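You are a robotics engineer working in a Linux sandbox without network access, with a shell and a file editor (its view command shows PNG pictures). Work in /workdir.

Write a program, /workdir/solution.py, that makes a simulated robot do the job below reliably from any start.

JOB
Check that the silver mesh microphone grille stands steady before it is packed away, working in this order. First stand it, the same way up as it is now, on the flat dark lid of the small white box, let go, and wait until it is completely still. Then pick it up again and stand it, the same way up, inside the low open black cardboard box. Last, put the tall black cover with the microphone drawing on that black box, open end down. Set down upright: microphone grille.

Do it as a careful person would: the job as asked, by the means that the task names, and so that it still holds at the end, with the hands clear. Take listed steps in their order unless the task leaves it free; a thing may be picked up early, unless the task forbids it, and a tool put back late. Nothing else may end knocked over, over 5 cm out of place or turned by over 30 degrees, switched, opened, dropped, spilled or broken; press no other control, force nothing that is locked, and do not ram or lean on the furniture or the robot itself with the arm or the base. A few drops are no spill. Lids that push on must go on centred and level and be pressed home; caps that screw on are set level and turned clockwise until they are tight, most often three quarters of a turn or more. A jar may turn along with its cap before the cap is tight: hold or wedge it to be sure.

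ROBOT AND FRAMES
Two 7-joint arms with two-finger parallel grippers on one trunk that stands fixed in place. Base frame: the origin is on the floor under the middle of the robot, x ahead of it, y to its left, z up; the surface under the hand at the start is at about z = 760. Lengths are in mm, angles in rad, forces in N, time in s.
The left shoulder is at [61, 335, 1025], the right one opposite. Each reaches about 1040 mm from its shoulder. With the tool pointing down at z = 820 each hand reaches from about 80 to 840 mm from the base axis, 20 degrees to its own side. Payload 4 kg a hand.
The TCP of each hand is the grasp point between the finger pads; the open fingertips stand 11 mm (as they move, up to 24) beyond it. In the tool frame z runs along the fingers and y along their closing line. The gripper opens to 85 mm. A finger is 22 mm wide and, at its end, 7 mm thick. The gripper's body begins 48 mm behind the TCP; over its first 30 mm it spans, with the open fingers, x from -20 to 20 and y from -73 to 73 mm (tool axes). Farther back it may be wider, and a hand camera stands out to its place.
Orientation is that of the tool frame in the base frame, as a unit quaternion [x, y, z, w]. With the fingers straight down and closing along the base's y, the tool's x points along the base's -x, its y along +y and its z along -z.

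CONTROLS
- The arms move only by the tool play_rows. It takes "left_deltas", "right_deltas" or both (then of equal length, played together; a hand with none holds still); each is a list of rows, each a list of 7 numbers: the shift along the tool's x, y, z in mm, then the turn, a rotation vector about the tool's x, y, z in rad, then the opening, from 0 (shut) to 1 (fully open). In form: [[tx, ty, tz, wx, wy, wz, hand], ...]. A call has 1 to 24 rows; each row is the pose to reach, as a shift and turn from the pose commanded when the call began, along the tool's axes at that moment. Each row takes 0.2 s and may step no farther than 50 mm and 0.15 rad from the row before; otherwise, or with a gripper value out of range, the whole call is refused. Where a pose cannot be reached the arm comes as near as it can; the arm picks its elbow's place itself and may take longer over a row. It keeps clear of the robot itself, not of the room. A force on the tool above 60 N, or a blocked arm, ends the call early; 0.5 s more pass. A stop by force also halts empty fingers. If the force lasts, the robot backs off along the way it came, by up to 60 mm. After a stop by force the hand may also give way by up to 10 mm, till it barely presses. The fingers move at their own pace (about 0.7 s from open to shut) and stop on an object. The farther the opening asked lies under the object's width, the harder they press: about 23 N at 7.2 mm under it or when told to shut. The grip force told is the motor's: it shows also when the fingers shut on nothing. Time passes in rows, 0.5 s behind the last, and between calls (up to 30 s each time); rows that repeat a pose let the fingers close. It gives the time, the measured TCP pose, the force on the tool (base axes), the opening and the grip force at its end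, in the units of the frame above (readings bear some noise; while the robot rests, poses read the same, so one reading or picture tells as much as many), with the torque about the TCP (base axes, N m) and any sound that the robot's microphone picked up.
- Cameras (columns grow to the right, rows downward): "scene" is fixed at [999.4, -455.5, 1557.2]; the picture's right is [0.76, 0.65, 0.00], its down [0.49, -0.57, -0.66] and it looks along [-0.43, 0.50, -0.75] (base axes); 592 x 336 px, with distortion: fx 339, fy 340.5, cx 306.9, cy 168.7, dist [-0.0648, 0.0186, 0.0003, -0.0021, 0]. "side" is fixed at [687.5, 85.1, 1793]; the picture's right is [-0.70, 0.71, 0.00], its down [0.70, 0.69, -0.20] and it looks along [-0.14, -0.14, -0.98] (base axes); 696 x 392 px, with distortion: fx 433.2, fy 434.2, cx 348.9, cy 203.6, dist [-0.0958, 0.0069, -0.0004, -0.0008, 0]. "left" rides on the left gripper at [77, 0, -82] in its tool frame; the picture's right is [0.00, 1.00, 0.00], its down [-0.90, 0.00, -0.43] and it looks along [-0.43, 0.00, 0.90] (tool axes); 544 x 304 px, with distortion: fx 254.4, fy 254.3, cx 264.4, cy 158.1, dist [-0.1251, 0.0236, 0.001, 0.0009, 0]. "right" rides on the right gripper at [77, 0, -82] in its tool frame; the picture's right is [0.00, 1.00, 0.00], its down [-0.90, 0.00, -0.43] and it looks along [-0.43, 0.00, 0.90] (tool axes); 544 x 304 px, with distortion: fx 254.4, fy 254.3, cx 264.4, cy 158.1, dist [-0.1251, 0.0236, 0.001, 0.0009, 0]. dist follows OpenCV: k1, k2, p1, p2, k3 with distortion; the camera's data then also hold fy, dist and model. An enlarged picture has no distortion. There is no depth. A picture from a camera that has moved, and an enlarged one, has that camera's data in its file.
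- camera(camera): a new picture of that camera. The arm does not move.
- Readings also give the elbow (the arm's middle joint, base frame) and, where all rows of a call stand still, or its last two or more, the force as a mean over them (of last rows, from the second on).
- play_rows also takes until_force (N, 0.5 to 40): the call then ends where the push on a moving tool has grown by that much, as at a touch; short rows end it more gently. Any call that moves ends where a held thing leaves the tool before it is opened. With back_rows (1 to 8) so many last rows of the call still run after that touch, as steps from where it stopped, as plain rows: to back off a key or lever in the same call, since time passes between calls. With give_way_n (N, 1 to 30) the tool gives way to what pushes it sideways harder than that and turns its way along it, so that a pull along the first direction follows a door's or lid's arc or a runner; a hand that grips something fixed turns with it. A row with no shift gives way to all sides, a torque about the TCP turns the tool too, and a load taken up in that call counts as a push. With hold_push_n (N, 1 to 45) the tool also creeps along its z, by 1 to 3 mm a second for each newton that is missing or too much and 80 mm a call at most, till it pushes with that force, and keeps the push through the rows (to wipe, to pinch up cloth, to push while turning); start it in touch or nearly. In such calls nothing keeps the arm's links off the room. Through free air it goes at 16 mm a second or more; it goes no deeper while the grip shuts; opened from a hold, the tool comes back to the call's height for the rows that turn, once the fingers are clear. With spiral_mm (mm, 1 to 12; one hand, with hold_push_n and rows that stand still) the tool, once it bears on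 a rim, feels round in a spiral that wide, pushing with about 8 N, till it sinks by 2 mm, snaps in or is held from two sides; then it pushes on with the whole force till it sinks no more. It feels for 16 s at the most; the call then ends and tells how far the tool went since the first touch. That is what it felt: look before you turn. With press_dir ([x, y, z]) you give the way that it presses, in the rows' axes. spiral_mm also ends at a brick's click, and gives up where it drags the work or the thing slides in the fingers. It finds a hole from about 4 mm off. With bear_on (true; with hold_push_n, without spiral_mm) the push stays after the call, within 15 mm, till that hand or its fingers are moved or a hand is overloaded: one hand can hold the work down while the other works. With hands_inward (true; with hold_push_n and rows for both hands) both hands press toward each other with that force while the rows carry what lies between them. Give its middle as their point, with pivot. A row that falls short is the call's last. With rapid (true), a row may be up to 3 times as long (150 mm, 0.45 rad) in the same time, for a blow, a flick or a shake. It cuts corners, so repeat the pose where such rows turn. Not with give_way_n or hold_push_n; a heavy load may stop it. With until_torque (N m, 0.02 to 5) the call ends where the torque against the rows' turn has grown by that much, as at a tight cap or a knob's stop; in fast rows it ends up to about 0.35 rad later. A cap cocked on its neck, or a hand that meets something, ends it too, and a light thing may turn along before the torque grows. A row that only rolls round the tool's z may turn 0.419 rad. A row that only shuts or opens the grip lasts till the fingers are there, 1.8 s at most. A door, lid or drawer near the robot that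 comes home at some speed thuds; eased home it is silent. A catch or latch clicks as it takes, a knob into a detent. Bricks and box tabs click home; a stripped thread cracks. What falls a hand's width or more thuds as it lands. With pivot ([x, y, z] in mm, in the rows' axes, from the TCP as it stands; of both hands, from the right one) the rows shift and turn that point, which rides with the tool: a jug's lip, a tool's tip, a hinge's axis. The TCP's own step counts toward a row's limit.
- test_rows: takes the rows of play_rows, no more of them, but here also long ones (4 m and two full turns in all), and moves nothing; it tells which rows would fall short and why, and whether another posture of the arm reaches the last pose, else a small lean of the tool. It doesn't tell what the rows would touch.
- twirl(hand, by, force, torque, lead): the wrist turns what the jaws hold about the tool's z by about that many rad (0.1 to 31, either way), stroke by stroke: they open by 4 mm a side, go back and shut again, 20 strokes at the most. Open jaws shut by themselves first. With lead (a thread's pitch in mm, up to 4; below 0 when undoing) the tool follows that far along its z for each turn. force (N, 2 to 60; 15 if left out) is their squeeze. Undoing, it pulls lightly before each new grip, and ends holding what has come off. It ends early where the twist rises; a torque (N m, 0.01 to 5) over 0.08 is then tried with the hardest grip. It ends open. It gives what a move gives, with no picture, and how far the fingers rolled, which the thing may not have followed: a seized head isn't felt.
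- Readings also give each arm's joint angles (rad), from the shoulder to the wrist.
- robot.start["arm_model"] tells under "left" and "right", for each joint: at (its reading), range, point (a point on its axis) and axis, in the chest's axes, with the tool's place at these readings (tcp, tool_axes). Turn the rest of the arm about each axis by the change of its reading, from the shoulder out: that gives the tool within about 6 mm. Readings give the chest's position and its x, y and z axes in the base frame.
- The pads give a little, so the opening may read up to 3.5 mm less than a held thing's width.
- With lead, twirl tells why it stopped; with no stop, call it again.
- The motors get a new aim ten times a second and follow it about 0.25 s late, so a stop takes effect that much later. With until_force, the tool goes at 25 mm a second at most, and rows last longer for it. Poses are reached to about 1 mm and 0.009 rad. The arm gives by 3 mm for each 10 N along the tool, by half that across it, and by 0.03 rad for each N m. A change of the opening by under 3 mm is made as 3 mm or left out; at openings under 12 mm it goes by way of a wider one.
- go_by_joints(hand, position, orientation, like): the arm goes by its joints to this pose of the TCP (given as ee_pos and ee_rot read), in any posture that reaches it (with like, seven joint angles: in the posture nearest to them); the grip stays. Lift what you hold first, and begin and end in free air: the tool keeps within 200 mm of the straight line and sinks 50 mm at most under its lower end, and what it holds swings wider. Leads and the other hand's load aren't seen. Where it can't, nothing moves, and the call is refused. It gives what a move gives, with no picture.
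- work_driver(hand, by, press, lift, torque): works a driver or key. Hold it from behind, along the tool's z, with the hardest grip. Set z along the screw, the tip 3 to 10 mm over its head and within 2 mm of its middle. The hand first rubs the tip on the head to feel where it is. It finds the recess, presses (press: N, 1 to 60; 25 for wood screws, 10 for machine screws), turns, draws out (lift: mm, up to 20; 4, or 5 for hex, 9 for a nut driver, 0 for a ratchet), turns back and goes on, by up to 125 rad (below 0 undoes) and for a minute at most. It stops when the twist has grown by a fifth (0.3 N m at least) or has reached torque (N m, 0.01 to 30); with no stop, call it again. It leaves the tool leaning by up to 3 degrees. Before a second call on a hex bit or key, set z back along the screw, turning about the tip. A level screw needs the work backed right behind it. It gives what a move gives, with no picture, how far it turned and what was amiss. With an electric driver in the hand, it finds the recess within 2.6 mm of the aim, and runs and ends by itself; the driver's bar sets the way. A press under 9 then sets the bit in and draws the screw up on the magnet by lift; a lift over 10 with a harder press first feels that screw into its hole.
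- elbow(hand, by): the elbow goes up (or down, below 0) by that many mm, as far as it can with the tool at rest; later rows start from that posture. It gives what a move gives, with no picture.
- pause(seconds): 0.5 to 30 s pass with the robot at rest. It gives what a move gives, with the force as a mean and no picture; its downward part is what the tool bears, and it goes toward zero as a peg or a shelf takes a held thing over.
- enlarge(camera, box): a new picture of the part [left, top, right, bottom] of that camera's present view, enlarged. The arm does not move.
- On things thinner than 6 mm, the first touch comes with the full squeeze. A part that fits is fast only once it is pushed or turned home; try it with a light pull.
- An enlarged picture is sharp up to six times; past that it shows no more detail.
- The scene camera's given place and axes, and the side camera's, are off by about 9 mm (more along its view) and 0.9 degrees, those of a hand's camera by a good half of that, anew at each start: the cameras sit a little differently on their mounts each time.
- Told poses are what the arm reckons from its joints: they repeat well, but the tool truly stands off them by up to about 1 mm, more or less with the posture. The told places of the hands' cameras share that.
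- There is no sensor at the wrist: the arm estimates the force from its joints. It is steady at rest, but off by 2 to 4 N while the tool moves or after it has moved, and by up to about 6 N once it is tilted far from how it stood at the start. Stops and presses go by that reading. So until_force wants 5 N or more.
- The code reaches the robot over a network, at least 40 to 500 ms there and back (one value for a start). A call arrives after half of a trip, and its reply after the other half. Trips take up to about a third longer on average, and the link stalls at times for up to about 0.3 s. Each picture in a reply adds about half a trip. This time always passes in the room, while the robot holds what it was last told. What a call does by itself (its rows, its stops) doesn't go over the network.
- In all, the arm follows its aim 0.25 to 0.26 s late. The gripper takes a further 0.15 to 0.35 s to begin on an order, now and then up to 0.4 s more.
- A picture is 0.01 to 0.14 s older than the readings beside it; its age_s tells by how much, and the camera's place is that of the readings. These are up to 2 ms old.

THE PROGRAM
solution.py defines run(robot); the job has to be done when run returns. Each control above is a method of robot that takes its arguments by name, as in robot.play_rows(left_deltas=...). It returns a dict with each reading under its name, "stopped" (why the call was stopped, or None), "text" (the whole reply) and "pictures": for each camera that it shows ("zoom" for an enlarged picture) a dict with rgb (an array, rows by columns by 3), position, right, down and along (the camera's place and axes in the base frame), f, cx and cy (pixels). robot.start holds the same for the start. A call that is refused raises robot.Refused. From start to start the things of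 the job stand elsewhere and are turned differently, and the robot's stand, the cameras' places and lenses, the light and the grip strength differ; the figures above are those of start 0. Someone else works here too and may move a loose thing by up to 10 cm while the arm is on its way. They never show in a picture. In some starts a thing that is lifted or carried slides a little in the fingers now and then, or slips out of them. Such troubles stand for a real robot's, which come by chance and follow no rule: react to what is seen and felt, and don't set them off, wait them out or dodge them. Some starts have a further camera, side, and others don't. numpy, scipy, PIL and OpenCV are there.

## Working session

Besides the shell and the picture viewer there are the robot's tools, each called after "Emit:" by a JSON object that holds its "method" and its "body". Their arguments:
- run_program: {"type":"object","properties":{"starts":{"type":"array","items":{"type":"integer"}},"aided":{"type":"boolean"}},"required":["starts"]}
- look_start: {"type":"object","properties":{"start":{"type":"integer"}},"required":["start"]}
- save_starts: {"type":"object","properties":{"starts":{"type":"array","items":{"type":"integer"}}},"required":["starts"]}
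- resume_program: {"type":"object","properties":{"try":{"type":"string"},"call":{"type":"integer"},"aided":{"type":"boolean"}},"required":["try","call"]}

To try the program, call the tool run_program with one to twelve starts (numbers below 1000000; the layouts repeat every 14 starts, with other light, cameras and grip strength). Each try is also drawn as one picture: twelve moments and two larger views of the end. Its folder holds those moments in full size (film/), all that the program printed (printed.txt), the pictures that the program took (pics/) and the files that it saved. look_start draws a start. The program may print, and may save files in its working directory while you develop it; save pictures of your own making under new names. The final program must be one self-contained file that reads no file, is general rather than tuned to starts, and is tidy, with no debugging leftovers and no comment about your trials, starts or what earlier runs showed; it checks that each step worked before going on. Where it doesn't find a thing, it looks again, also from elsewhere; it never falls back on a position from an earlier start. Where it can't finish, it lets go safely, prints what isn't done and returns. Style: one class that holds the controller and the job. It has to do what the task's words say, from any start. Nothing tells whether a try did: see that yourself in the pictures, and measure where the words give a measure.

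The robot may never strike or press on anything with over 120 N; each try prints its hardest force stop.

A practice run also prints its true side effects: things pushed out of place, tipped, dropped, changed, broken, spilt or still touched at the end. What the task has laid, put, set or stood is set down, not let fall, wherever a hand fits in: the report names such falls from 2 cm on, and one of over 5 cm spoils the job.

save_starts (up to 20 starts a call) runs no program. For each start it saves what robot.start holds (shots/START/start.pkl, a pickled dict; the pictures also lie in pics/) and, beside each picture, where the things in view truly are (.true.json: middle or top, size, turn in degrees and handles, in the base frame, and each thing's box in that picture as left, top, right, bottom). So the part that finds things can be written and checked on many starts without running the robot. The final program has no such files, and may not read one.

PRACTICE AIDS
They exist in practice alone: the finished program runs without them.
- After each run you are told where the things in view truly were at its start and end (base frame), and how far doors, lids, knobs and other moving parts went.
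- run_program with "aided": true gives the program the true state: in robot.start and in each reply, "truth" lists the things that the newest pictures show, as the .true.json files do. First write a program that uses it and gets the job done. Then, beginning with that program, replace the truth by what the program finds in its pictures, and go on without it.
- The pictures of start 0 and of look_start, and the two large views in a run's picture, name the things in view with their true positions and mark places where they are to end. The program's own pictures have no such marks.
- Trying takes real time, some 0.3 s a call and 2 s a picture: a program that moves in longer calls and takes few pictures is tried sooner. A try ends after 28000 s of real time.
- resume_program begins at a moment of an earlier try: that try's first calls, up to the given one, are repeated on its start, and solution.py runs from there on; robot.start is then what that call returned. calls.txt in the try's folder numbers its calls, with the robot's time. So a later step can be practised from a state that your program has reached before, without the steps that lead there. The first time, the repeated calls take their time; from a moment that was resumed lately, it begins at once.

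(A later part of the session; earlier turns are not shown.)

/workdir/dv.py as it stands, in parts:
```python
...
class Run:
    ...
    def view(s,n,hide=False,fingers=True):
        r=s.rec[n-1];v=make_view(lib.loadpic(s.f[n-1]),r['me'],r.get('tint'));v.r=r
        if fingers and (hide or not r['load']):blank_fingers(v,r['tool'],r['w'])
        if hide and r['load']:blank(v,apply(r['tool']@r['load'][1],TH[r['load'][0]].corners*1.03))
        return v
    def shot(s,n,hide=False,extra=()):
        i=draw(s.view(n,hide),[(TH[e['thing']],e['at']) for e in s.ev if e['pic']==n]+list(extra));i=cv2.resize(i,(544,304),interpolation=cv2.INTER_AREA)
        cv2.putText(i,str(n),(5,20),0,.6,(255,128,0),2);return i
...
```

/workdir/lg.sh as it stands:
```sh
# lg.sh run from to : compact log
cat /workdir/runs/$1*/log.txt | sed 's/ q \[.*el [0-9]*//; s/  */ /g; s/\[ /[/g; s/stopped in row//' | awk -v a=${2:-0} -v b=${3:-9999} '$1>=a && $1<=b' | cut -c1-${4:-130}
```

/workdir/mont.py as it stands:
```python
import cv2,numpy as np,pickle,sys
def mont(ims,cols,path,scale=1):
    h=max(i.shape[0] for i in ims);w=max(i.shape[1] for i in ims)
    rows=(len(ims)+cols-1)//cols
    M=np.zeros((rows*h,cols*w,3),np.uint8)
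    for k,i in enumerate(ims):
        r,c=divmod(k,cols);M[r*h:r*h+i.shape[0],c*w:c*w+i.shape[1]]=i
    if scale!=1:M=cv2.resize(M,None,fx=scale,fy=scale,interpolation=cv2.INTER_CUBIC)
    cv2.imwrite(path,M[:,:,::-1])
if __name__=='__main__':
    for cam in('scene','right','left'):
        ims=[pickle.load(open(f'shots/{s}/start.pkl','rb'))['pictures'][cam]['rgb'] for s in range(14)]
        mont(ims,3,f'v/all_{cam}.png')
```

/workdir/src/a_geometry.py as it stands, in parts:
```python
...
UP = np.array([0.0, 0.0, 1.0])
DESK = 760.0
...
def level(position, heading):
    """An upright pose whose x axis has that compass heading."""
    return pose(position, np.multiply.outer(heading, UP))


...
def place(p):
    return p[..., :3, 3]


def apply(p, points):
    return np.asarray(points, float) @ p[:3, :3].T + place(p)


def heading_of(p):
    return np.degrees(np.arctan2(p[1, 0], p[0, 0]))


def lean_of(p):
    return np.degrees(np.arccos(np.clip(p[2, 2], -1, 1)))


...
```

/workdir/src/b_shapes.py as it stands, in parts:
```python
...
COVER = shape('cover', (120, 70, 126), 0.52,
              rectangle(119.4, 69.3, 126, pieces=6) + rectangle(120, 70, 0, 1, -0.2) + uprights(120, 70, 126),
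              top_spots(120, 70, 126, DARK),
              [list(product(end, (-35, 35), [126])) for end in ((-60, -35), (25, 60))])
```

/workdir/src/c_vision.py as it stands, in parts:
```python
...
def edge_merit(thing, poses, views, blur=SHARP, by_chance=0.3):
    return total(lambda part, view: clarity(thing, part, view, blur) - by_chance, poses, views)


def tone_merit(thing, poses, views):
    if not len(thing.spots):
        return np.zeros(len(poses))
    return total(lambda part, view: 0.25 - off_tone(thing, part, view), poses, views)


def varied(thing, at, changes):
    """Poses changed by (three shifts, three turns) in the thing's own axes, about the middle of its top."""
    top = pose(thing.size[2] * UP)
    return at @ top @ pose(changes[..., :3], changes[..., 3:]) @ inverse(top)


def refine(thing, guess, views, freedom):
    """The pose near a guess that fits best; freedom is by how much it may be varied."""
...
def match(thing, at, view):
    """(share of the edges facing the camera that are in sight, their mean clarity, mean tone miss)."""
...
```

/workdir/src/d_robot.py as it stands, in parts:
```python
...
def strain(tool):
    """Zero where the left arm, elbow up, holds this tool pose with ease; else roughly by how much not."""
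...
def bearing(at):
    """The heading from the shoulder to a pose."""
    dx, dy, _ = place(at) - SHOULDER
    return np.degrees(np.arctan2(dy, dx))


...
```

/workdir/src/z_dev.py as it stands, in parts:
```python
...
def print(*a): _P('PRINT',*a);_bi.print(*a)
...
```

```bash
cd /workdir; grep " see " runs/024_start10/log.txt | awk '$1>110' | sed 's/  */ /g' | cut -c1-140; sh lg.sh 024_start10 615 640 170
```

```text
112 219.6 see black box pic 54 [892. -44.5 760. ] err [-1. 0.5 0. -0.2 0. 0. ] m 1.00 0.63 0.00
176 396.2 see grille pic 95 [875.1 -37.4 776.9] err [ 1.8 0.2 -13. 0. 24.1 117. ] m 1.00 0.55 0.00
207 486.5 see grille pic 112 [892.6 -44.8 760.9] err [ 17.7 -10. -28.9 0. 23.6 117. ] m 1.00 0.56 0.00
267 639.0 see grille pic 150 [891.5 -51.4 764. ] err [ 13.7 -13.2 -24.4 0. 14.4 117. ] m 1.00 0.54 0.00
281 661.9 see black box pic 156 [892.7 -44.8 760. ] err [-0.3 0.2 0. -0.3 0. 0. ] m 1.00 0.63 0.00
328 801.1 see grille pic 184 [875. -38. 777.1] err [ 1.8 0.1 -12.8 0. 24. 117. ] m 1.00 0.54 0.00
356 876.5 see grille pic 200 [891.2 -44.4 762.5] err [ 16.3 -9.6 -27.4 0. 23.7 117. ] m 1.00 0.55 0.00
393 961.1 see grille pic 223 [876.9 -39.2 777.1] err [ 1.6 -5.3 -12.8 0. 24.1 117. ] m 1.00 0.54 0.00
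417 1023.7 see grille pic 236 [870.9 -37.6 783.1] err [ -3.8 -3.3 -7. 0. 24.8 117. ] m 1.00 0.55 0.00
431 1047.4 see black box pic 242 [892.6 -44.8 760. ] err [-0.4 0.2 0. -0.7 0. 0. ] m 1.00 0.62 0.00
483 1181.3 see grille pic 274 [874.3 -37.7 778.2] err [ 0.9 0.3 -11.7 0. 23.8 117. ] m 1.00 0.56 0.00
543 1329.7 see grille pic 312 [878.8 -38. 773.9] err [ 4.9 0.3 -15.7 0. 22.3 117. ] m 1.00 0.54 0.00
571 1400.9 see grille pic 328 [878.4 -40.6 776.1] err [ 3. -4.5 -13.3 0. 21.2 117. ] m 1.00 0.55 0.00
625 1538.8 see grille pic 361 [890.4 -57.3 806. ] err [ -7.9 -1.2 9. 0. 49.1 117. ] m 1.00 0.55 0.00
616 1507.5 go_b [369.9 190. 1070.1] az 15 t 30 F [0.8, 0.0, -0.9] w 85.0 0.0 
618 1513.8 go_b [640.4 -70.1 1020.3] az -5 t 55 F [0.3, 0.8, -0.8] w 85.0 0.1 
620 1518.8 go_b [599.4 99.9 1040.2] az -25 t 52 F [0.3, -0.8, -0.5] w 85.0 0.0 
621 1518.8 cal [4.4, 5.19, -5.68] [-0.13, -0.02, -0.04]
622 1538.8 go_b [640.4 -70. 1019.5] az -5 t 55 F [0.7, 0.0, -0.6] w 85.0 0.0 
624 1538.8 NOT grille pic 360 [874.7 -26.7 777. ] err [-9.3 14.3 -10.5 0. 0. 117. ] m 1.00 0.42 0.00
625 1538.8 see grille pic 361 [890.4 -57.3 806. ] err [-7.9 -1.2 9. 0. 49.1 117. ] m 1.00 0.55 0.00
626 1546.4 play [1014.9 38.6 998.3] az -88 t 83 F [-1.2, 1.7, -0.7] w 85.0 0.1 ['left hand out of reach, approached as far as the arm can: row 11 (row 11: joint 4 at its 
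627 1548.3 paus [1014.9 38.6 998.2] az -88 t 83 F [-1.1, 1.7, -0.4] w 85.0 0.1 
628 1550.0 play [1014.9 38.6 998.2] az -88 t 83 F [-1.2, 1.6, -0.6] w 85.0 0.1 ['left hand out of reach, approached as far as the arm can: row 1 (row 1: joint 4 at its en
629 1551.9 paus [1014.9 38.6 998.2] az -88 t 83 F [-1.0, 1.6, -0.4] w 85.0 0.0 
629 1551.9 PRINT Setback: the hand did not get through: out of reach
630 1553.9 paus [1014.9 38.6 998.2] az -88 t 83 F [-1.2, 1.6, -0.5] w 85.0 0.0 
631 1555.0 play [1014.9 38.6 998.2] az -88 t 83 F [-1.0, 1.7, -0.3] w 85.0 0.2 
632 1556.8 play [1013.7 39.5 1028.5] az -88 t 83 F [0.4, 1.2, -2.1] w 85.0 0.1 
633 1558.1 play [1013.7 39.5 1028.5] az -88 t 83 F [0.4, 0.8, -2.2] w 85.0 0.2 
634 1559.7 play [1010.5 72.1 1036.1] az -90 t 83 F [-0.4, 1.2, -1.4] w 85.0 0.1 STOP  3 (left hand): the arm was blocked (hand on something outside); the command ['the le
634 1559.7 PRINT Setback: the hand did not get through:  3 (left hand): the arm was blocked (hand on something outside); the commanded pose is now the measured one
635 1561.6 paus [1010.5 71.9 1034.7] az -89 t 83 F [-0.9, 1.7, -0.8] w 85.0 0.1 ['stops so far: 1']
636 1562.7 play [1010.5 71.9 1034.7] az -89 t 83 F [-0.7, 1.6, -0.8] w 85.0 0.0 ['stops so far: 1']
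637 1564.3 play [1010.6 72. 1064.2] az -89 t 83 F [-0.8, 1.4, -1.9] w 85.0 0.0 ['stops so far: 1']
638 1565.4 play [1010.6 71.5 1064.1] az -90 t 83 F [-0.7, 1.3, -1.9] w 85.0 0.0 ['stops so far: 1']
638 1565.4 PRINT Not done: standing the grille in the black box; putting the cover on the black box
638 1565.4 ===== withdraw
639 1567.3 play [1008. 163.3 1065.5] az -91 t 83 F [-3.2, 0.7, -1.9] w 85.8 0.3 STOP  4 (left hand): the arm was blocked; the commanded pose is now the measured ['the lef
639 1567.3 PRINT Setback: the hand did not get through:  4 (left hand): the arm was blocked; the commanded pose is now the measured one
640 1569.3 paus [1008. 163.1 1065.7] az -91 t 83 F [-3.1, 0.9, -2.0] w 85.8 0.5 ['the left wrist leant on something, up to 8 N', 'stops so far: 2']
```

```bash
cd /workdir; python - <<'EOF'
from dv import *
R=Run('024_start10');ims=[R.shot(n) for n in (51,55,56,95)]
R=Run('024_start3');print([(e['pic'],e['thing'],e['ok']) for e in R.ev[-14:]]);
n=[i for i,r in enumerate(R.rec,1) if r['T']['microphone box lid']['tilt']>12][0];ims+=[R.shot(n),R.shot(n+1)]
R=Run('024_start5');n=[i for i,r in enumerate(R.rec,1) if r['T']['microphone box lid']['tilt']>12][0];ims+=[R.shot(n),R.shot(n+1)];print(R.rec[n]['T']['microphone box lid'])
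mont(ims,2,'v/a.png')
EOF
grep -n "DROP" runs/024_start[357]/log.txt; grep -A22 DROP runs/024_start3/log.txt | sed 's/ q \[.*el [0-9]*//; s/  */ /g' | cut -c1-150
```

```text
[(82, 'black box', np.False_), (89, 'black box', np.False_), (90, 'black box', np.False_), (91, 'black box', np.True_), (93, 'black box', np.False_), (94, 'black box', np.False_), (95, 'black box', np.False_), (102, 'black box', np.True_), (104, 'black box', np.False_), (105, 'black box', np.False_), (106, 'black box', np.True_), (108, 'black box', np.False_), (109, 'black box', np.False_), (110, 'black box', np.False_)]
{'name': 'microphone box lid', 'centre': [853.0, 23.0, 843.0], 'size': [71.0, 122.0, 126.0], 'yaw': -115.0, 'tilt': 25, 'foot_top_z': [760.0, 925.0]}
runs/024_start3/log.txt:108:142 198.7 DROP at [887.9   3.5 826.7]
runs/024_start5/log.txt:109:146 201.8 DROP at [887.6   4.5 826.7]
runs/024_start7/log.txt:105:137 212.9 DROP at [801.9  48.1 859.6]
142 198.7 DROP at [887.9 3.5 826.7]
143 199.9 play [840.9 11.3 933.6] az -37 t 59 F [0.0, -0.7, 1.7] w 80.0 0.0 
144 201.6 paus [840.9 11.3 933.4] az -37 t 59 F [0.0, -0.6, 1.7] w 80.0 0.0 
145 202.8 play [840.9 11.3 933.4] az -37 t 59 F [0.1, -0.7, 1.7] w 67.9 0.0 
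145 202.8 PRINT Setback: the cover slipped out
146 204.4 paus [840.9 11.3 933.4] az -37 t 59 F [0.1, -0.7, 1.7] w 67.9 0.1 
147 205.6 play [840.9 11.3 933.4] az -37 t 59 F [0.1, -0.7, 1.7] w 75.1 0.0 
148 206.8 play [840.6 11.7 963.9] az -37 t 59 F [0.4, -0.6, 0.3] w 75.1 0.1 
149 208.0 play [840.6 11.5 964. ] az -37 t 59 F [0.4, -0.6, 0.1] w 85.3 0.1 
150 209.8 play [811.6 41.9 963. ] az -25 t 55 F [-1.0, 0.9, 0.1] w 85.3 0.0 
151 210.8 play [811.3 41.2 945.4] az -25 t 55 F [0.3, -1.1, -0.1] w 85.3 0.1 
152 210.8 NOT black box pic 78 [895.1 2.6 760. ] err [ 1.1 -2.4 0. -4.2 0. 0. ] m 1.00 0.10 0.91
152 210.8 NOT cover pic 78 [888.4 25. 752.2] err [ 19.2 4.8 -30.9 5.4 3.8 23. ] m 1.00 0.39 0.04
153 212.3 play [798.6 40.9 945.6] az -21 t 55 F [0.6, -1.4, 1.7] w 85.3 0.1 
154 213.8 play [798.4 41.7 939.7] az -22 t 55 F [-0.2, -1.4, 0.3] w 85.3 0.0 
156 213.8 NOT black box pic 80 [773.2 70.7 760. ] err [-120.8 65.7 0. -12.4 0. 0. ] m 0.42 0.41 0.00
157 213.8 NOT black box pic 81 [780.8 66.3 760. ] err [-113.2 61.3 0. -6.1 0. 0. ] m 0.50 0.40 0.00
158 213.8 NOT black box pic 82 [782.3 -55. 760. ] err [-111.7 -60. 0. -3.6 0. 0. ] m 0.42 0.44 1.00
159 215.8 play [798.5 41.7 940. ] az -22 t 55 F [-0.2, -1.6, 0.3] w 85.3 0.1 
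160 216.6 play [798.5 41.9 969.1] az -21 t 55 F [-0.4, -0.9, -0.1] w 85.3 0.1 
161 218.2 play [650.7 100.1 990.1] az -22 t 55 F [0.1, -0.7, 1.4] w 85.3 0.1 
162 223.8 go_b [ 420. 150.5 1090.2] az -110 t 20 F [-1.1, -1.7, -0.3] w 85.3 0.0 
164 227.3 go_b [ 380. 19.9 1079.8] az -55 t 35 F [-0.1, 0.0, -0.6] w 85.3 0.1 
```

View /workdir/v/a.png

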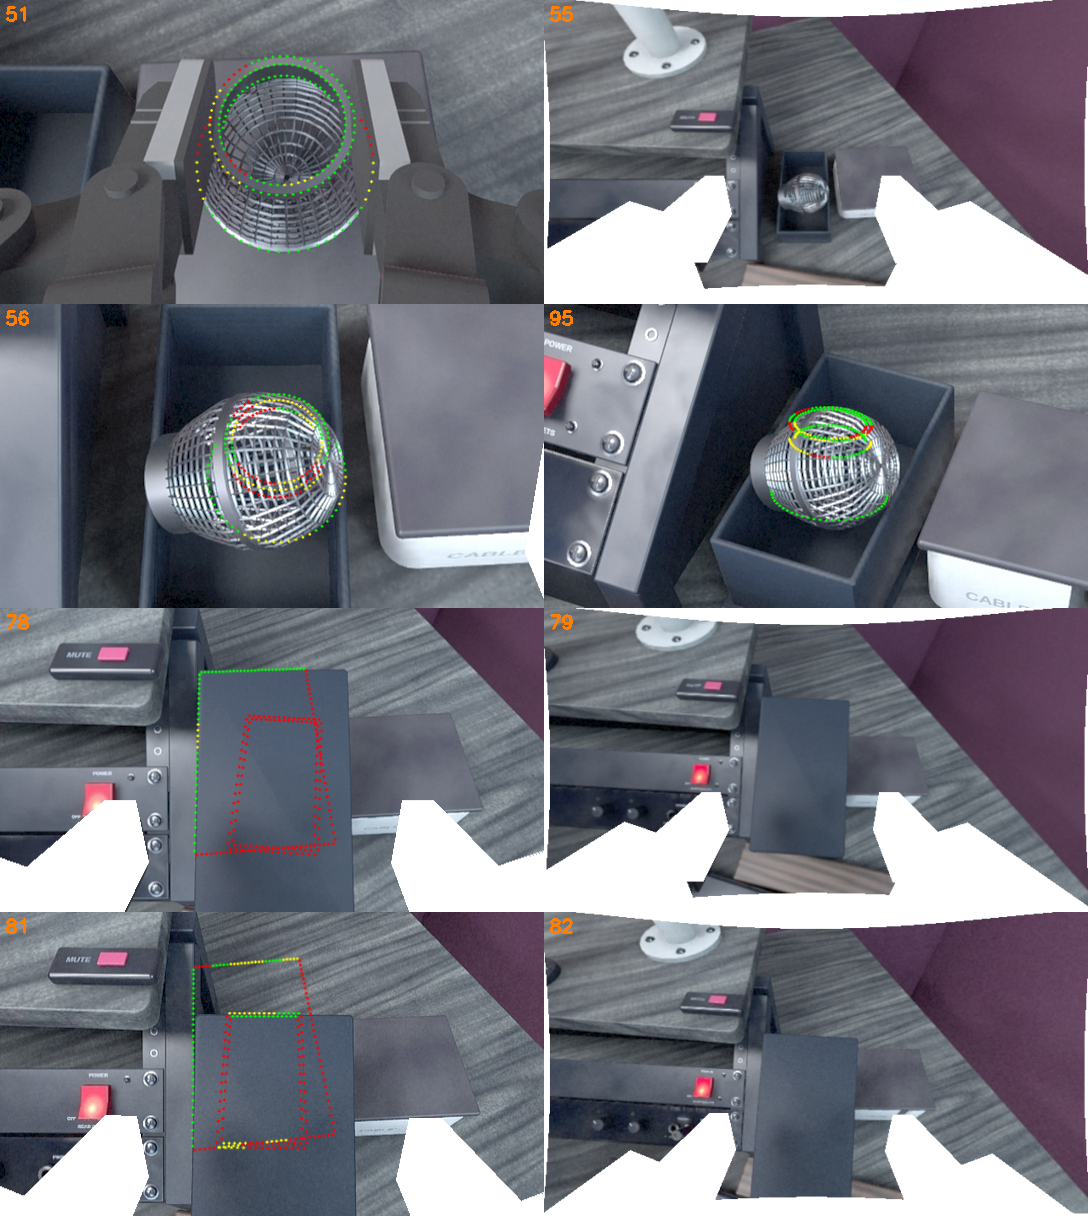

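```bash
cd /workdir; cat > st.py <<'EOF'
from dv import *
import sys
exec(open('/workdir/src/d_robot.py').read().split('class GrillePacker')[0])
S=[];G=[]
for d in sorted(glob.glob('/workdir/runs/0*')):
    nm=d.split('/')[-1]
    if nm[:3] not in sys.argv[1:] :continue
    R=Run(nm)
    for n,r in enumerate(R.rec,1):
        t=r['tool'];S.append((strain(t),place(t)[0],heading_of(t)-bearing(t),180-lean_of(t),nm,n))
    for e in R.ev:
        if e['thing']=='grille' and e['where']!=['load'] and e['err'] is not None:
            G.append((np.linalg.norm(e['err'][:3])<6 and abs(e['err'][4]-e['err'][5])<10,e['m'][1],lean_of(e['at']),e['ok'],nm,e['pic']))
S.sort(reverse=True);print([(int(s[0]),s[4][4:],s[5]) for s in S[:25]])
F=np.array([s[2:4] for s in S if s[1]>700 and s[4]!='024_start10']);print('far',F.min(0),F.max(0))
T=np.array([g[1] for g in G if g[0]]);print('true',len(T),np.percentile(T,[0,1,5,50]))
print('true leaning',[(round(g[1],2),int(g[2]),g[4][4:]) for g in G if g[0] and g[2]>5])
print('false ok',[(round(g[1],2),int(g[2]),g[4][4:]) for g in G if not g[0] and g[3]])
print('low true',sorted((round(float(g[1]),2),g[4],g[5]) for g in G if g[0])[:10])
EOF
python st.py 017 019 020 022 024 | sed 's/np.float[0-9]*//g'
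```

```text
[(56, 'start7', 230), (56, 'start7', 229), (56, 'start7', 228), (56, 'start7', 227), (55, 'start7', 393), (55, 'start7', 392), (55, 'start7', 391), (55, 'start7', 390), (55, 'start7', 287), (55, 'start7', 286), (55, 'start7', 285), (55, 'start7', 284), (54, 'start7', 340), (54, 'start7', 339), (54, 'start7', 338), (54, 'start7', 337), (49, 'start3', 110), (49, 'start3', 109), (49, 'start3', 108), (49, 'start3', 107), (9, 'start4', 20), (9, 'start4', 19), (6, 'start32', 20), (6, 'start32', 19), (2, 'start4', 24)]
far [-45.7   35.65] [45.72 70.8 ]
true 377 [0.56 0.6  0.66 0.72]
true leaning [((0.73), 18, 'start40'), ((0.75), 16, 'start40'), ((0.75), 16, 'start40'), ((0.73), 19, 'start40'), ((0.75), 18, 'start40')]
false ok [((0.49), 0, 'start22'), ((0.49), 0, 'start22'), ((0.49), 0, 'start22'), ((0.49), 0, 'start22'), ((0.5), 0, 'start22'), ((0.48), 0, 'start22'), ((0.71), 0, 'start36'), ((0.55), 24, 'start1'), ((0.56), 23, 'start1'), ((0.54), 14, 'start1'), ((0.54), 24, 'start1'), ((0.55), 23, 'start1'), ((0.54), 24, 'start1'), ((0.55), 24, 'start1'), ((0.56), 23, 'start1'), ((0.54), 22, 'start1'), ((0.55), 21, 'start1'), ((0.55), 49, 'start1'), ((0.55), 24, 'start10'), ((0.56), 23, 'start10'), ((0.54), 14, 'start10'), ((0.54), 24, 'start10'), ((0.55), 23, 'start10'), ((0.54), 24, 'start10'), ((0.55), 24, 'start10'), ((0.56), 23, 'start10'), ((0.54), 22, 'start10'), ((0.55), 21, 'start10'), ((0.55), 49, 'start10')]
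low true [(0.56, '017_start22', 61), (0.57, '017_start22', 83), (0.58, '017_start22', 63), (0.59, '017_start21', 22), (0.6, '017_start21', 39), (0.6, '017_start22', 85), (0.61, '017_start22', 57), (0.63, '024_start7', 31), (0.64, '024_start1', 39), (0.64, '024_start1', 41)]
```

```bash
cd /workdir; for s in 5 7; do echo; grep -A400 DROP runs/024_start$s/log.txt | grep " see \| NOT \|PRINT" | sed 's/  */ /g; s/\[ /[/g' | cut -c1-120 | head -22; done; cat h2.py
```

```text
149 206.7 PRINT Setback: the cover slipped out
156 214.0 NOT black box pic 81 [903.1 8.2 760. ] err [10.1 3.2 0. 0. 0. 0. ] m 1.00 0.27 0.95
156 214.0 NOT cover pic 81 [890.9 16.8 756. ] err [39.4 -6.9 -24. 6.5 1.5 25. ] m 1.00 0.40 0.12
160 216.9 see black box pic 83 [783.4 -36.6 760. ] err [-109.6 -41.6 0. 3.2 0. 0. ] m 0.42 0.60 0.00
163 219.1 NOT black box pic 85 [780.5 2.9 760. ] err [-112.5 -2.1 0. -12.4 0. 0. ] m 1.00 0.34 0.10
164 219.1 NOT black box pic 86 [704.6 71.7 760. ] err [-188.4 66.7 0. -8.7 0. 0. ] m 0.33 0.68 0.00
165 219.1 see black box pic 87 [686. 43.5 760. ] err [-207. 38.5 0. -8.8 0. 0. ] m 0.42 0.59 0.00
168 222.2 see black box pic 89 [681. 54. 760.] err [-212. 49. 0. -11.5 0. 0. ] m 1.00 0.56 0.00
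173 227.5 NOT cover pic 91 [999.2 -54.2 811. ] err [146.2 -77.2 31. 24.6 0. 25. ] m 1.00 0.48 0.10
174 227.5 NOT cover pic 92 [873.6 -4.2 760. ] err [20.6 -27.2 -20. 4.8 0. 25. ] m 1.00 0.46 0.16
175 227.5 NOT cover pic 93 [991. -9.6 760. ] err [138. -32.6 -20. 25.9 0. 25. ] m 1.00 0.38 0.01
190 281.0 NOT cover pic 100 [802.5 -34.8 777. ] err [-50.5 -57.8 -3. 17.3 0. 25. ] m 0.95 0.42 0.00
191 281.0 NOT cover pic 101 [793. -45.4 794. ] err [-60. -68.4 14. 17.6 0. 25. ] m 0.97 0.44 0.00
192 281.0 NOT cover pic 102 [811.6 -24.3 760. ] err [-41.4 -47.3 -20. 17.4 0. 25. ] m 0.97 0.45 0.00
195 286.7 NOT cover pic 104 [974.9 252.8 760. ] err [121.9 229.8 -20. -0.7 0. 25. ] m 1.00 0.41 0.24
196 286.7 NOT cover pic 105 [981.4 267.5 760. ] err [128.4 244.5 -20. -0.6 0. 25. ] m 1.00 0.45 0.23
197 286.7 NOT cover pic 106 [969.9 244.4 760. ] err [116.9 221.4 -20. -0.8 0. 25. ] m 1.00 0.43 0.31
200 292.2 NOT cover pic 108 [880.6 123. 811. ] err [27.6 100. 31. 0. 0. 25. ] m 1.00 0.38 0.09
201 292.2 NOT cover pic 109 [884.4 130.7 811. ] err [31.4 107.7 31. 0.1 0. 25. ] m 1.00 0.37 0.18
202 292.2 NOT cover pic 110 [876.1 112.5 811. ] err [23.1 89.5 31. -0.1 0. 25. ] m 1.00 0.39 0.21
205 295.9 NOT cover pic 112 [852.4 -29.7 760. ] err [-0.6 -52.7 -20. 18.8 0. 25. ] m 1.00 0.38 0.00
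206 295.9 NOT cover pic 113 [853.8 -40.9 777. ] err [0.8 -63.9 -3. 18.5 0. 25. ] m 1.00 0.37 0.00

140 217.1 PRINT Setback: the cover slipped out
149 226.6 NOT black box pic 76 [964.9 33.3 760. ] err [71.9 28.3 0. 39.4 0. 0. ] m 1.00 0.28 0.00
150 226.6 NOT black box pic 77 [958.1 44.9 760. ] err [65.1 39.9 0. -40.7 0. 0. ] m 1.00 0.31 0.07
151 226.6 NOT black box pic 78 [989.4 -8.3 760. ] err [96.4 -13.3 0. 23.7 0. 0. ] m 1.00 0.35 0.07
167 270.2 NOT black box pic 85 [671.9 51.2 760. ] err [-221.1 46.2 0. -11.2 0. 0. ] m 1.00 0.52 0.02
168 270.2 see black box pic 86 [673.7 54.1 760. ] err [-219.3 49.1 0. -11.4 0. 0. ] m 1.00 0.56 0.19
172 277.6 NOT black box pic 88 [689. 72.4 760. ] err [-204. 67.4 0. -11.4 0. 0. ] m 1.00 0.51 0.00
173 277.6 see black box pic 89 [677.7 57.1 760. ] err [-215.3 52.1 0. -11.4 0. 0. ] m 1.00 0.55 0.00
177 281.3 NOT cover pic 91 [846. 136.5 811. ] err [61. 78.5 12. -4.7 0. 10. ] m 0.69 0.50 0.00
178 281.3 NOT cover pic 92 [847.7 161.7 760. ] err [62.7 103.7 -39. -1.7 0. 10. ] m 0.71 0.48 0.05
179 281.3 NOT cover pic 93 [826.4 154.6 794. ] err [41.4 96.6 -5. -1.3 0. 10. ] m 0.67 0.52 0.00
194 335.6 NOT cover pic 100 [950.7 197.7 777. ] err [165.7 139.7 -22. -2.1 0. 10. ] m 1.00 0.39 0.31
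195 335.6 NOT cover pic 101 [957.7 211.8 777. ] err [172.7 153.8 -22. -2. 0. 10. ] m 1.00 0.37 0.66
196 335.6 NOT cover pic 102 [947. 229.1 794. ] err [162. 171.1 -5. -2.1 0. 10. ] m 0.89 0.42 0.36
199 339.0 NOT cover pic 104 [942.4 179.9 777. ] err [157.4 121.9 -22. -2.9 0. 10. ] m 1.00 0.42 0.35
200 339.0 NOT cover pic 105 [957.6 212.2 777. ] err [172.6 154.2 -22. -2.4 0. 10. ] m 1.00 0.36 0.46
201 339.0 NOT cover pic 106 [951. 199. 777.] err [166. 141. -22. -2.3 0. 10. ] m 1.00 0.36 0.43
204 342.7 NOT cover pic 108 [942.8 180.3 777. ] err [157.8 122.3 -22. -3. 0. 10. ] m 1.00 0.42 0.43
205 342.7 NOT cover pic 109 [950.9 197.9 777. ] err [165.9 139.9 -22. -2.8 0. 10. ] m 1.00 0.40 0.58
206 342.7 NOT cover pic 110 [931.5 195.1 794. ] err [146.5 137.1 -5. -1.7 0. 10. ] m 1.00 0.41 0.55
209 346.8 NOT cover pic 112 [947.7 229.1 794. ] err [162.7 171.1 -5. -2.1 0. 10. ] m 0.89 0.41 0.45
210 346.8 NOT cover pic 113 [952.4 239. 794. ] err [167.4 181. -5. -2.8 0. 10. ] m 0.84 0.42 0.27
from dv import *
import sys
for name in sys.argv[1:]:
    R=Run(name);T=[];Fa=[];U=0
    for e in R.ev:
        if e['thing']=='grille' and e['where'][-1]=='spot':
            v=R.view(e['pic']);t=v.r['T'].get('microphone grille')
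            if not t: continue
            f=e['at'];a=refine_freely(GRILLE,f,v)
            err=np.linalg.norm(apply(a,27.5*UP)-t['centre']);c=match(GRILLE,a,v)[1];m=edge_merit(GRILLE,a[None],[v])[0]
            if a is f: U+=err<8
            elif err<12:T.append('%d:%.2f/%.0f e%.0f l%.0f'%(e['pic'],c,m,err,lean_of(a)))
            else:Fa.append('%d:%.2f/%.0f e%.0f l%.0f'%(e['pic'],c,m,err,lean_of(a)))
    print(name,'kept',U,'true',len(T),T[:8],'\n  FALSE',Fa)
```

```bash
cd /workdir; cat > st2.py <<'EOF'
from dv import *
import sys,collections
G=collections.defaultdict(list)
for d in sorted(glob.glob('/workdir/runs/0*')):
    nm=d.split('/')[-1]
    if nm[:3] not in sys.argv[1:] :continue
    R=Run(nm+'/' if 0 else nm) if len(glob.glob(d+'*'))==1 else None
    rec,ev=pickle.load(open(d+'/rec.pkl','rb'))
    for e in ev:
        if e['where']!=['load'] and e['err'] is not None:
            G[e['thing'],e['where'][-1],bool(np.linalg.norm(e['err'][:3])<9)].append((round(float(e['m'][1]),2),round(float(e['m'][0]),2),nm[:3]+'_'+nm[9:],e['pic']))
for k in sorted(G):
    v=sorted(G[k],reverse=not k[2]);print(k,len(v),'median',v[len(v)//2][0],v[:4])
EOF
python st2.py 017 019 020 022 024
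python - <<'EOF'
from dv import *
R=Run('024_start5');ims=[R.shot(n) for n in (90,92)]
R=Run('024_start7');ims+=[R.shot(n) for n in (75,90)]
mont(ims,2,'v/a.png')
EOF
```

```text
('black box', 'bring_over', True) 14 median 0.65 [(0.61, 0.58, '017_26', 44), (0.63, 0.62, '017_14', 48), (0.63, 0.62, '017_20', 78), (0.63, 0.62, '017_21', 61)]
('black box', 'covered', False) 6 median 0.24 [(0.27, 1.0, '024_5', 81), (0.26, 1.0, '024_9', 135), (0.25, 1.0, '024_0', 104), (0.24, 1.0, '022_40', 77)]
('black box', 'covered', True) 1 median 0.1 [(0.1, 1.0, '024_3', 78)]
('black box', 'spot', False) 51 median 0.54 [(0.68, 0.33, '024_5', 86), (0.65, 1.0, '024_3', 102), (0.65, 1.0, '024_3', 91), (0.62, 1.0, '024_3', 108)]
('black box', 'spot', True) 193 median 0.7 [(0.62, 1.0, '024_10', 242), (0.63, 1.0, '020_40', 175), (0.63, 1.0, '024_10', 54), (0.63, 1.0, '024_10', 156)]
('black box', 'still_there', True) 24 median 0.75 [(0.68, 0.33, '024_4', 44), (0.71, 0.29, '024_7', 44), (0.71, 0.33, '024_9', 44), (0.71, 0.42, '020_37', 45)]
('cover', 'cover_box', True) 11 median 0.63 [(0.59, 1.0, '017_26', 89), (0.61, 1.0, '017_14', 93), (0.62, 1.0, '017_17', 107), (0.62, 1.0, '017_19', 112)]
('cover', 'covered', False) 3 median 0.4 [(0.5, 1.0, '020_31', 71), (0.4, 1.0, '024_5', 81), (0.39, 1.0, '024_3', 78)]
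('cover', 'covered', True) 19 median 0.68 [(0.61, 1.0, '024_9', 135), (0.64, 1.0, '024_0', 104), (0.65, 1.0, '020_31', 114), (0.65, 1.0, '020_37', 99)]
('cover', 'spot', False) 238 median 0.4 [(0.67, 0.33, '024_9', 85), (0.66, 1.0, '024_7', 437), (0.65, 1.0, '024_5', 193), (0.64, 0.38, '024_9', 84)]
('cover', 'spot', True) 149 median 0.67 [(0.38, 1.0, '024_7', 434), (0.39, 1.0, '024_7', 320), (0.39, 1.0, '024_7', 377), (0.5, 0.83, '019_29', 58)]
('grille', 'spot', False) 499 median 0.38 [(0.56, 1.0, '024_10', 274), (0.56, 1.0, '024_10', 112), (0.55, 1.0, '024_10', 361), (0.55, 1.0, '024_10', 328)]
('grille', 'spot', True) 384 median 0.72 [(0.43, 1.0, '020_40', 80), (0.43, 1.0, '024_10', 332), (0.45, 1.0, '024_10', 240), (0.46, 1.0, '024_10', 314)]
('white box', 'bring_over', True) 13 median 0.52 [(0.45, 0.67, '017_23', 26), (0.46, 0.67, '017_20', 60), (0.5, 0.58, '017_25', 26), (0.51, 0.67, '017_17', 27)]
('white box', 'spot', False) 2 median 0.39 [(0.45, 1.0, '020_37', 15), (0.39, 1.0, '024_10', 15)]
('white box', 'spot', True) 74 median 0.63 [(0.5, 1.0, '017_20', 49), (0.5, 1.0, '017_24', 15), (0.52, 1.0, '019_28', 15), (0.52, 1.0, '020_33', 15)]
('white box', 'still_there', False) 2 median 0.38 [(0.43, 0.67, '020_37', 27), (0.38, 0.67, '024_10', 26)]
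('white box', 'still_there', True) 23 median 0.52 [(0.46, 0.58, '020_40', 27), (0.47, 0.67, '020_34', 27), (0.49, 0.67, '020_30', 26), (0.5, 0.67, '020_41', 27)]
```

View /workdir/v/a.png

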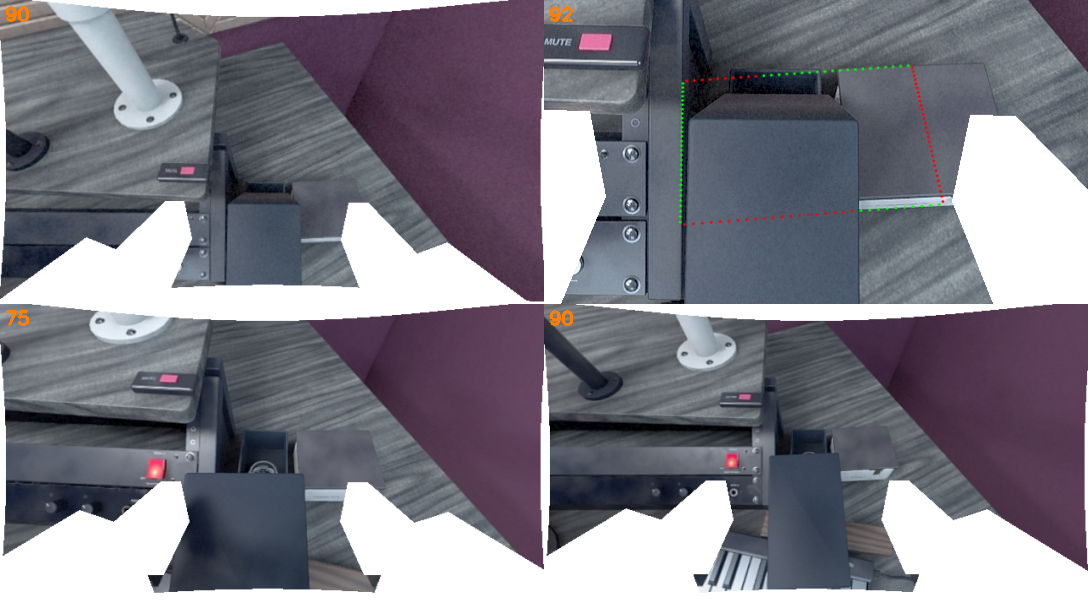

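```bash
cd /workdir; grep -h "white box" runs/020_start37/log.txt runs/024_start10/log.txt | sed 's/  */ /g; s/\[ /[/g' | cut -c1-130; grep -h "cover" runs/019_start29/log.txt | head -8 | sed 's/  */ /g; s/\[ /[/g' | cut -c1-130; python - <<'EOF'
from dv import *
R=Run('020_start37');ims=[R.shot(n) for n in (15,27)]
R=Run('024_start10');ims+=[R.shot(n) for n in (15,26)]
mont(ims,2,'v/a.png')
EOF
```

```text
 15 36.9 see white box pic 7 [864.3 -88.7 760. ] err [-3.7 -1.7 0. -0. 0. 0. ] m 1.00 0.72 0.00
 28 81.0 see white box pic 15 [855.8 -83. 760. ] err [-12.2 4. 0. 0.3 0. 0. ] m 1.00 0.45 0.00
 52 113.2 see white box pic 27 [854.2 -83. 760. ] err [-13.8 4. 0. -1.7 0. 0. ] m 0.67 0.43 0.00
 15 41.1 see white box pic 7 [866.7 -138. 760. ] err [-1.3 -0. 0. -0.2 0. 0. ] m 1.00 0.71 0.00
 28 87.6 see white box pic 15 [856.1 -130.6 760. ] err [-11.9 7.4 0. -0.4 0. 0. ] m 1.00 0.39 0.00
 51 129.4 NOT white box pic 26 [851.5 -128.9 760. ] err [-16.5 9.1 0. -2. 0. 0. ] m 0.67 0.38 0.17
 56 134.9 see white box pic 29 [865.4 -137.5 760. ] err [-2.6 0.5 0. 0.1 0. 0. ] m 1.00 0.70 0.00
 60 141.7 see white box pic 31 [866.6 -134.8 760. ] err [-1.4 3.2 0. 0.3 0. 0. ] m 0.67 0.52 0.00
 65 147.5 see white box pic 34 [865.7 -137.9 760. ] err [-2.3 0.1 0. -0. 0. 0. ] m 1.00 0.69 0.00
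 21 59.1 see cover pic 11 [487.4 -242.4 760. ] err [-0.6 1.6 0. -0.4 0. 0. ] m 0.87 0.61 0.00
101 181.6 ===== cover_box
109 197.9 see cover pic 54 [488. -242.1 760. ] err [-0. 1.9 0. -0.2 0. 0. ] m 1.00 0.56 0.00
113 201.8 see cover pic 56 [487.7 -242.1 760. ] err [-0.3 1.9 0. -0.3 0. 0. ] m 1.00 0.51 0.00
116 206.0 see cover pic 58 [488. -242.4 760. ] err [0. 1.6 0. -0.7 0. 0. ] m 0.83 0.50 0.00
124 212.6 load cover pic 64 [486.8 -242.3 772.1] err [-0.2 1.7 0.1 -0.6 0. 0. ] shift [0. -0. 0.] [0. 0. 0.]
129 221.1 load cover pic 67 [711.1 -191.1 859.2] err [-1.8 -0. 0.2 -0.4 0.2 0. ] shift [-0. 0. 0.] [0. 0. 0.]
138 227.3 load cover pic 75 [800.2 -0.4 860.2] err [-2.1 0.3 1.2 -0.2 0.7 0. ] shift [-1.2 1. 0.8] [-0. 0.6 0.1]
```

View /workdir/v/a.png

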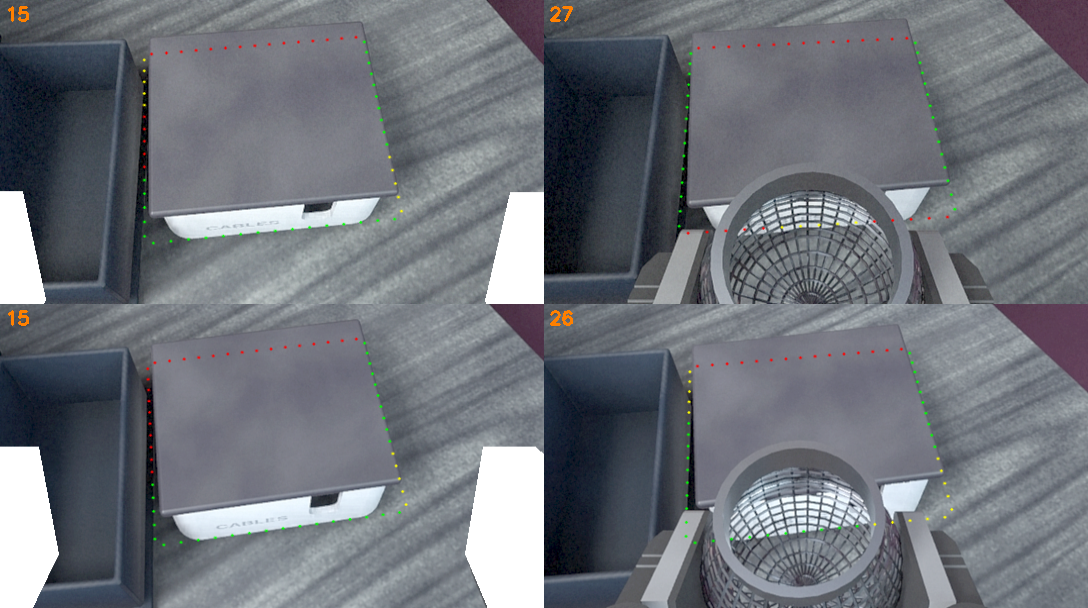

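```bash
cd /workdir; cat > st3.py <<'EOF'
from dv import *
import sys,collections
G=collections.defaultdict(list)
for d in sorted(glob.glob('/workdir/runs/0*')):
    nm=d.split('/')[-1]
    if nm[:3] not in sys.argv[1:] or nm in('024_start7','024_start5','024_start3','024_start10','020_start40','017_start22'):continue
    rec,ev=pickle.load(open(d+'/rec.pkl','rb'))
    for e in ev:
        if e['where'][-1]=='spot' and e['err'] is not None:
            G[e['thing'],e['where'][-2],bool(np.linalg.norm(e['err'][:3])<9)].append((round(float(e['m'][1]),2),round(float(e['m'][0]),2),nm[:3]+'_'+nm[9:],e['pic']))
for k in sorted(G):
    v=sorted(G[k],reverse=not k[2]);print(k,len(v),'median',v[len(v)//2][0],[x[0] for x in v[:6]],v[0][1:])
EOF
python st3.py 017 019 020 022 024; nproc
```

```text
('black box', 'find', True) 96 median 0.69 [0.64, 0.66, 0.66, 0.66, 0.66, 0.66] (1.0, '022_40', 2)
('black box', 'glance', True) 33 median 0.72 [0.68, 0.69, 0.71, 0.71, 0.71, 0.71] (1.0, '017_24', 73)
('black box', 'search', True) 30 median 0.74 [0.68, 0.69, 0.69, 0.7, 0.7, 0.71] (1.0, '020_34', 9)
('cover', 'find', False) 4 median 0.62 [0.67, 0.64, 0.62, 0.57] (0.33, '024_9', 85)
('cover', 'find', True) 34 median 0.68 [0.56, 0.58, 0.61, 0.61, 0.62, 0.62] (1.0, '019_29', 54)
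('cover', 'search', False) 6 median 0.34 [0.37, 0.36, 0.35, 0.34, 0.3, 0.29] (0.92, '024_0', 12)
('cover', 'search', True) 31 median 0.64 [0.58, 0.58, 0.59, 0.59, 0.61, 0.61] (0.94, '017_20', 11)
('cover', 'take', True) 66 median 0.69 [0.5, 0.51, 0.58, 0.58, 0.58, 0.59] (0.83, '019_29', 58)
('grille', 'find', True) 70 median 0.72 [0.68, 0.68, 0.68, 0.68, 0.68, 0.69] (1.0, '017_21', 18)
('grille', 'search', False) 165 median 0.35 [0.41, 0.41, 0.41, 0.41, 0.4, 0.4] (1.0, '019_30', 178)
('grille', 'search', True) 29 median 0.76 [0.65, 0.71, 0.71, 0.71, 0.72, 0.73] (1.0, '020_30', 13)
('grille', 'stand_in_box', True) 30 median 0.77 [0.73, 0.74, 0.74, 0.75, 0.75, 0.75] (1.0, '024_4', 64)
('grille', 'take', True) 128 median 0.72 [0.59, 0.6, 0.65, 0.66, 0.66, 0.68] (1.0, '017_21', 22)
('grille', 'wait_till_still', True) 58 median 0.68 [0.64, 0.64, 0.65, 0.65, 0.66, 0.66] (1.0, '024_4', 31)
('white box', 'find', False) 1 median 0.45 [0.45] (1.0, '020_37', 15)
('white box', 'find', True) 31 median 0.55 [0.5, 0.5, 0.52, 0.52, 0.52, 0.53] (1.0, '017_20', 49)
('white box', 'search', True) 30 median 0.71 [0.59, 0.63, 0.66, 0.68, 0.68, 0.69] (1.0, '020_39', 7)
2
```

```bash
cd /workdir; grep -n MOVED runs/02*/log.txt runs/01[79]*/log.txt | grep -v "start10/\|start40\|start22" | sed 's/  */ /g' | cut -c1-190 | tail -20; sh lg.sh 024_start9 98 200 135 | grep -v "play\|paus\|go_b" 
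```

```text
 99 173.8 see black box pic 46 [892.2 4.7 760. ] err [-0.8 -0.3 0. -0.4 0. 0. ] m 1.00 0.67 0.00
106 186.0 see grille pic 48 [879.6 10.6 760. ] err [-0.4 -1.4 -3.5 0. 0. 0. ] m 1.00 0.73 0.00
113 200.3 see grille pic 50 [880.1 10.9 760. ] err [0.1 -1.1 -3.5 0. 0. 0. ] m 1.00 0.72 0.00
117 204.9 see grille pic 52 [879.7 11. 760. ] err [-0.3 -1. -3.5 0. 0. 0. ] m 1.00 0.73 0.00
120 209.4 see grille pic 54 [880.3 11. 760. ] err [0.3 -0. -3.5 0. 0. 0. ] m 1.00 0.77 0.00
124 214.6 load grille pic 56 [880.9 8.8 763.2] err [0.1 -0.3 -4.3 0. 0.4 0. ] shift [-0. -0. 0.] [0. 0. 0.]
127 217.9 load grille pic 57 [877.7 11.5 775.5] err [-0.1 -0.6 -4. 0. 0.4 0. ] shift [-0. -0. -0.] [0. 0. 0.]
129 219.5 load grille pic 58 [878.6 10.8 774.8] err [-0.4 -0.1 -3.7 0. 0.2 1. ] shift [0. 0. 0.] [0. 0. 0.]
131 222.8 load grille pic 59 [878.6 10.7 759.9] err [0.6 -0.2 -4.6 0. 0.2 0. ] shift [-0. 0. 0.] [0. 0. 0.]
138 231.5 see black box pic 61 [895.4 7.4 760. ] err [-0.6 0.4 0. -0.2 0. 0. ] m 1.00 0.69 0.00
139 231.5 cal [-1.47, -1.39, 5.53] [-0.23, 0.19, 0.02]
141 231.5 see grille pic 64 [879.3 10.7 759.9] err [1.3 -0.3 -3.6 0. 0. 0. ] m 1.00 0.74 0.00
141 231.5 ===== cover_box
144 237.6 see black box pic 66 [895.4 6.7 760. ] err [-0.6 -0.3 0. -0.3 0. 0. ] m 1.00 0.66 0.00
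149 247.1 see cover pic 68 [472.9 -134. 760. ] err [-0.1 1. 0. -0.1 0. 0. ] m 1.00 0.67 0.00
153 250.6 see cover pic 70 [473.3 -134.4 760. ] err [0.3 0.6 0. -0. 0. 0. ] m 1.00 0.62 0.00
156 254.4 see cover pic 72 [473.1 -134.6 760. ] err [0.1 0.4 0. 0. 0. 0. ] m 0.71 0.63 0.00
164 259.8 load cover pic 78 [473.1 -134.3 771.8] err [0.1 0.5 -0.2 -0.1 0.2 0. ] shift [0. 0. 0.] [0. 0. 0.]
166 263.9 PRINT Setback: the hand did not get through:  1 (left hand): the held thing left the tool; the commanded pose is now the meas
174 276.2 see black box pic 80 [895.4 6.8 760. ] err [-0.6 -0.2 0. -0.7 0. 0. ] m 1.00 0.66 0.00
179 286.1 see cover pic 82 [593.1 -126.1 794. ] err [68.1 -86.1 34. 31.4 0. 0. ] m 0.50 0.62 0.11
183 291.2 NOT cover pic 84 [490.2 -48.8 760. ] err [-34.8 -8.8 0. -0.7 0. 0. ] m 0.38 0.64 0.00
184 291.2 NOT cover pic 85 [494.4 -42.7 760. ] err [-30.6 -2.7 0. 0.1 0. 0. ] m 0.33 0.67 0.00
185 291.2 NOT cover pic 86 [509. -43.4 760. ] err [-16. -3.4 0. -17.1 0. 0. ] m 0.33 0.57 0.03
196 319.5 cal [-1.13, -1.55, 5.27] [-0.26, 0.16, 0.04]
199 347.5 see cover pic 93 [524.6 -40.3 760. ] err [-0.4 -0.3 0. -0. 0. 0. ] m 1.00 0.66 0.00
```

```bash
cd /workdir; cat > h3.py <<'EOF'
from dv import *
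import sys
def loose(thing,at,views,seed=0,N=20000):
    random=np.random.default_rng(seed)
    spread=np.array([45,35,20,6,14,14.])
    poses=varied(thing,at,random.normal(size=(N,6))*spread)
    for blur,k in((7,300),(4.5,200),(3,100),(2,40)):
        low=(poses[:,2,:3]@thing.corners.T).min(1)+poses[:,2,3]
        poses=poses[(low>DESK-8)&(low<DESK+60)]
        sc=edge_merit(thing,poses,views,blur)+tone_merit(thing,poses,views)
        best=poses[np.argsort(-sc)[:k]]
        poses=varied(thing,best[:,None],random.normal(size=(6000//k,6))*blur*np.array([1,1,1,.6,.6,.6])).reshape(-1,4,4)
    return refine(thing,best[0],views,(2,2,2,1.5,1.5,1.5))
for nm in ('024_start3','024_start5','024_start7','024_start9','020_start31'):
    R=Run(nm)
    last=[i for i,r in enumerate(R.rec,1) if r['load'] and r['load'][0]=='cover' and (i==len(R.rec) or not R.rec[i]['load'])][0]
    r=R.rec[last-1];lost=r['tool']@r['load'][1]
    if nm=='024_start7':lost=level((802,48,860),-25)
    if nm=='024_start9':lost=level((520,-135,860),-27)
    look=[i for i,r in enumerate(R.rec,1) if i>last and min(np.linalg.norm(place(r['tool'])-p) for p in((420,150,1090),(380,20,1080),(370,130,1070),(640,-130,1020),(600,40,1040)))<3][:5]
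    if len(look)<5:continue
    t=R.rec[look[-1]-1]['T']['microphone box lid'];print(nm,place(lost),look,t['centre'],t['yaw'],t['tilt'])
    views=[R.view(i) for i in look];g=level((*place(lost)[:2],DESK+25),heading_of(lost))
    for seed in range(3):
        t0=time.time();f=loose(COVER,g,views,seed)
        print('  ',apply(f,63*UP)-t['centre'],'lean %.0f'%lean_of(f),'merit %.1f'%edge_merit(COVER,f[None],views)[0],[round(match(COVER,f,v)[1],2) for v in views],'%.0fs'%(time.time()-t0))
EOF
python h3.py | sed 's/np.float[0-9]*//g'
```

```text
024_start3 [801.53  45.87 860.56] [83, 84, 85, 86, 87] [869.0, 16.0, 846.0] -115.0 23
   [ 0.55 -0.8  -1.35] lean 24 merit 30.7 [(0.61), (0.62), (0.0), (0.66), (0.65)] 2s
   [ 0.52 -0.82 -1.34] lean 24 merit 30.7 [(0.61), (0.62), (0.0), (0.66), (0.65)] 1s
   [ 0.5  -0.81 -1.33] lean 24 merit 30.7 [(0.61), (0.62), (0.0), (0.66), (0.65)] 1s
024_start5 [797.91  49.05 858.06] [94, 95, 96, 97, 98] [853.0, 23.0, 843.0] -115.0 25
   [-0.26 -0.33 -1.04] lean 25 merit 33.0 [(0.65), (0.65), (0.0), (0.62), (0.67)] 1s
   [-0.33 -0.33 -0.96] lean 25 merit 33.0 [(0.65), (0.65), (0.0), (0.62), (0.67)] 1s
   [-0.31 -0.33 -1.  ] lean 25 merit 32.9 [(0.65), (0.65), (0.0), (0.62), (0.67)] 1s
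024_start7 [802.  48. 860.] [79, 80, 81, 82, 83] [785.0, 58.0, 862.0] -113.0 10
   [ 0.14  0.37 -1.94] lean 11 merit 28.8 [(0.62), (0.6), (0.0), (0.6), (0.63)] 2s
   [ 0.15  0.23 -1.87] lean 11 merit 28.7 [(0.62), (0.59), (0.0), (0.6), (0.63)] 1s
   [ 0.16  0.42 -1.99] lean 11 merit 28.8 [(0.62), (0.6), (0.0), (0.6), (0.63)] 1s
024_start9 [ 520. -135.  860.] [87, 88, 89, 90, 91] [525.0, -40.0, 823.0] 149.0 0
   [-38.59 -11.09   2.15] lean 8 merit 10.6 [(0.43), (0.4), (0.42), (0.0), (0.12)] 1s
   [  8.52 -37.37  -3.14] lean 1 merit 14.3 [(0.5), (0.44), (0.46), (0.0), (0.19)] 1s
   [-38.54 -11.11   2.07] lean 8 merit 10.7 [(0.43), (0.4), (0.42), (0.0), (0.12)] 1s
```

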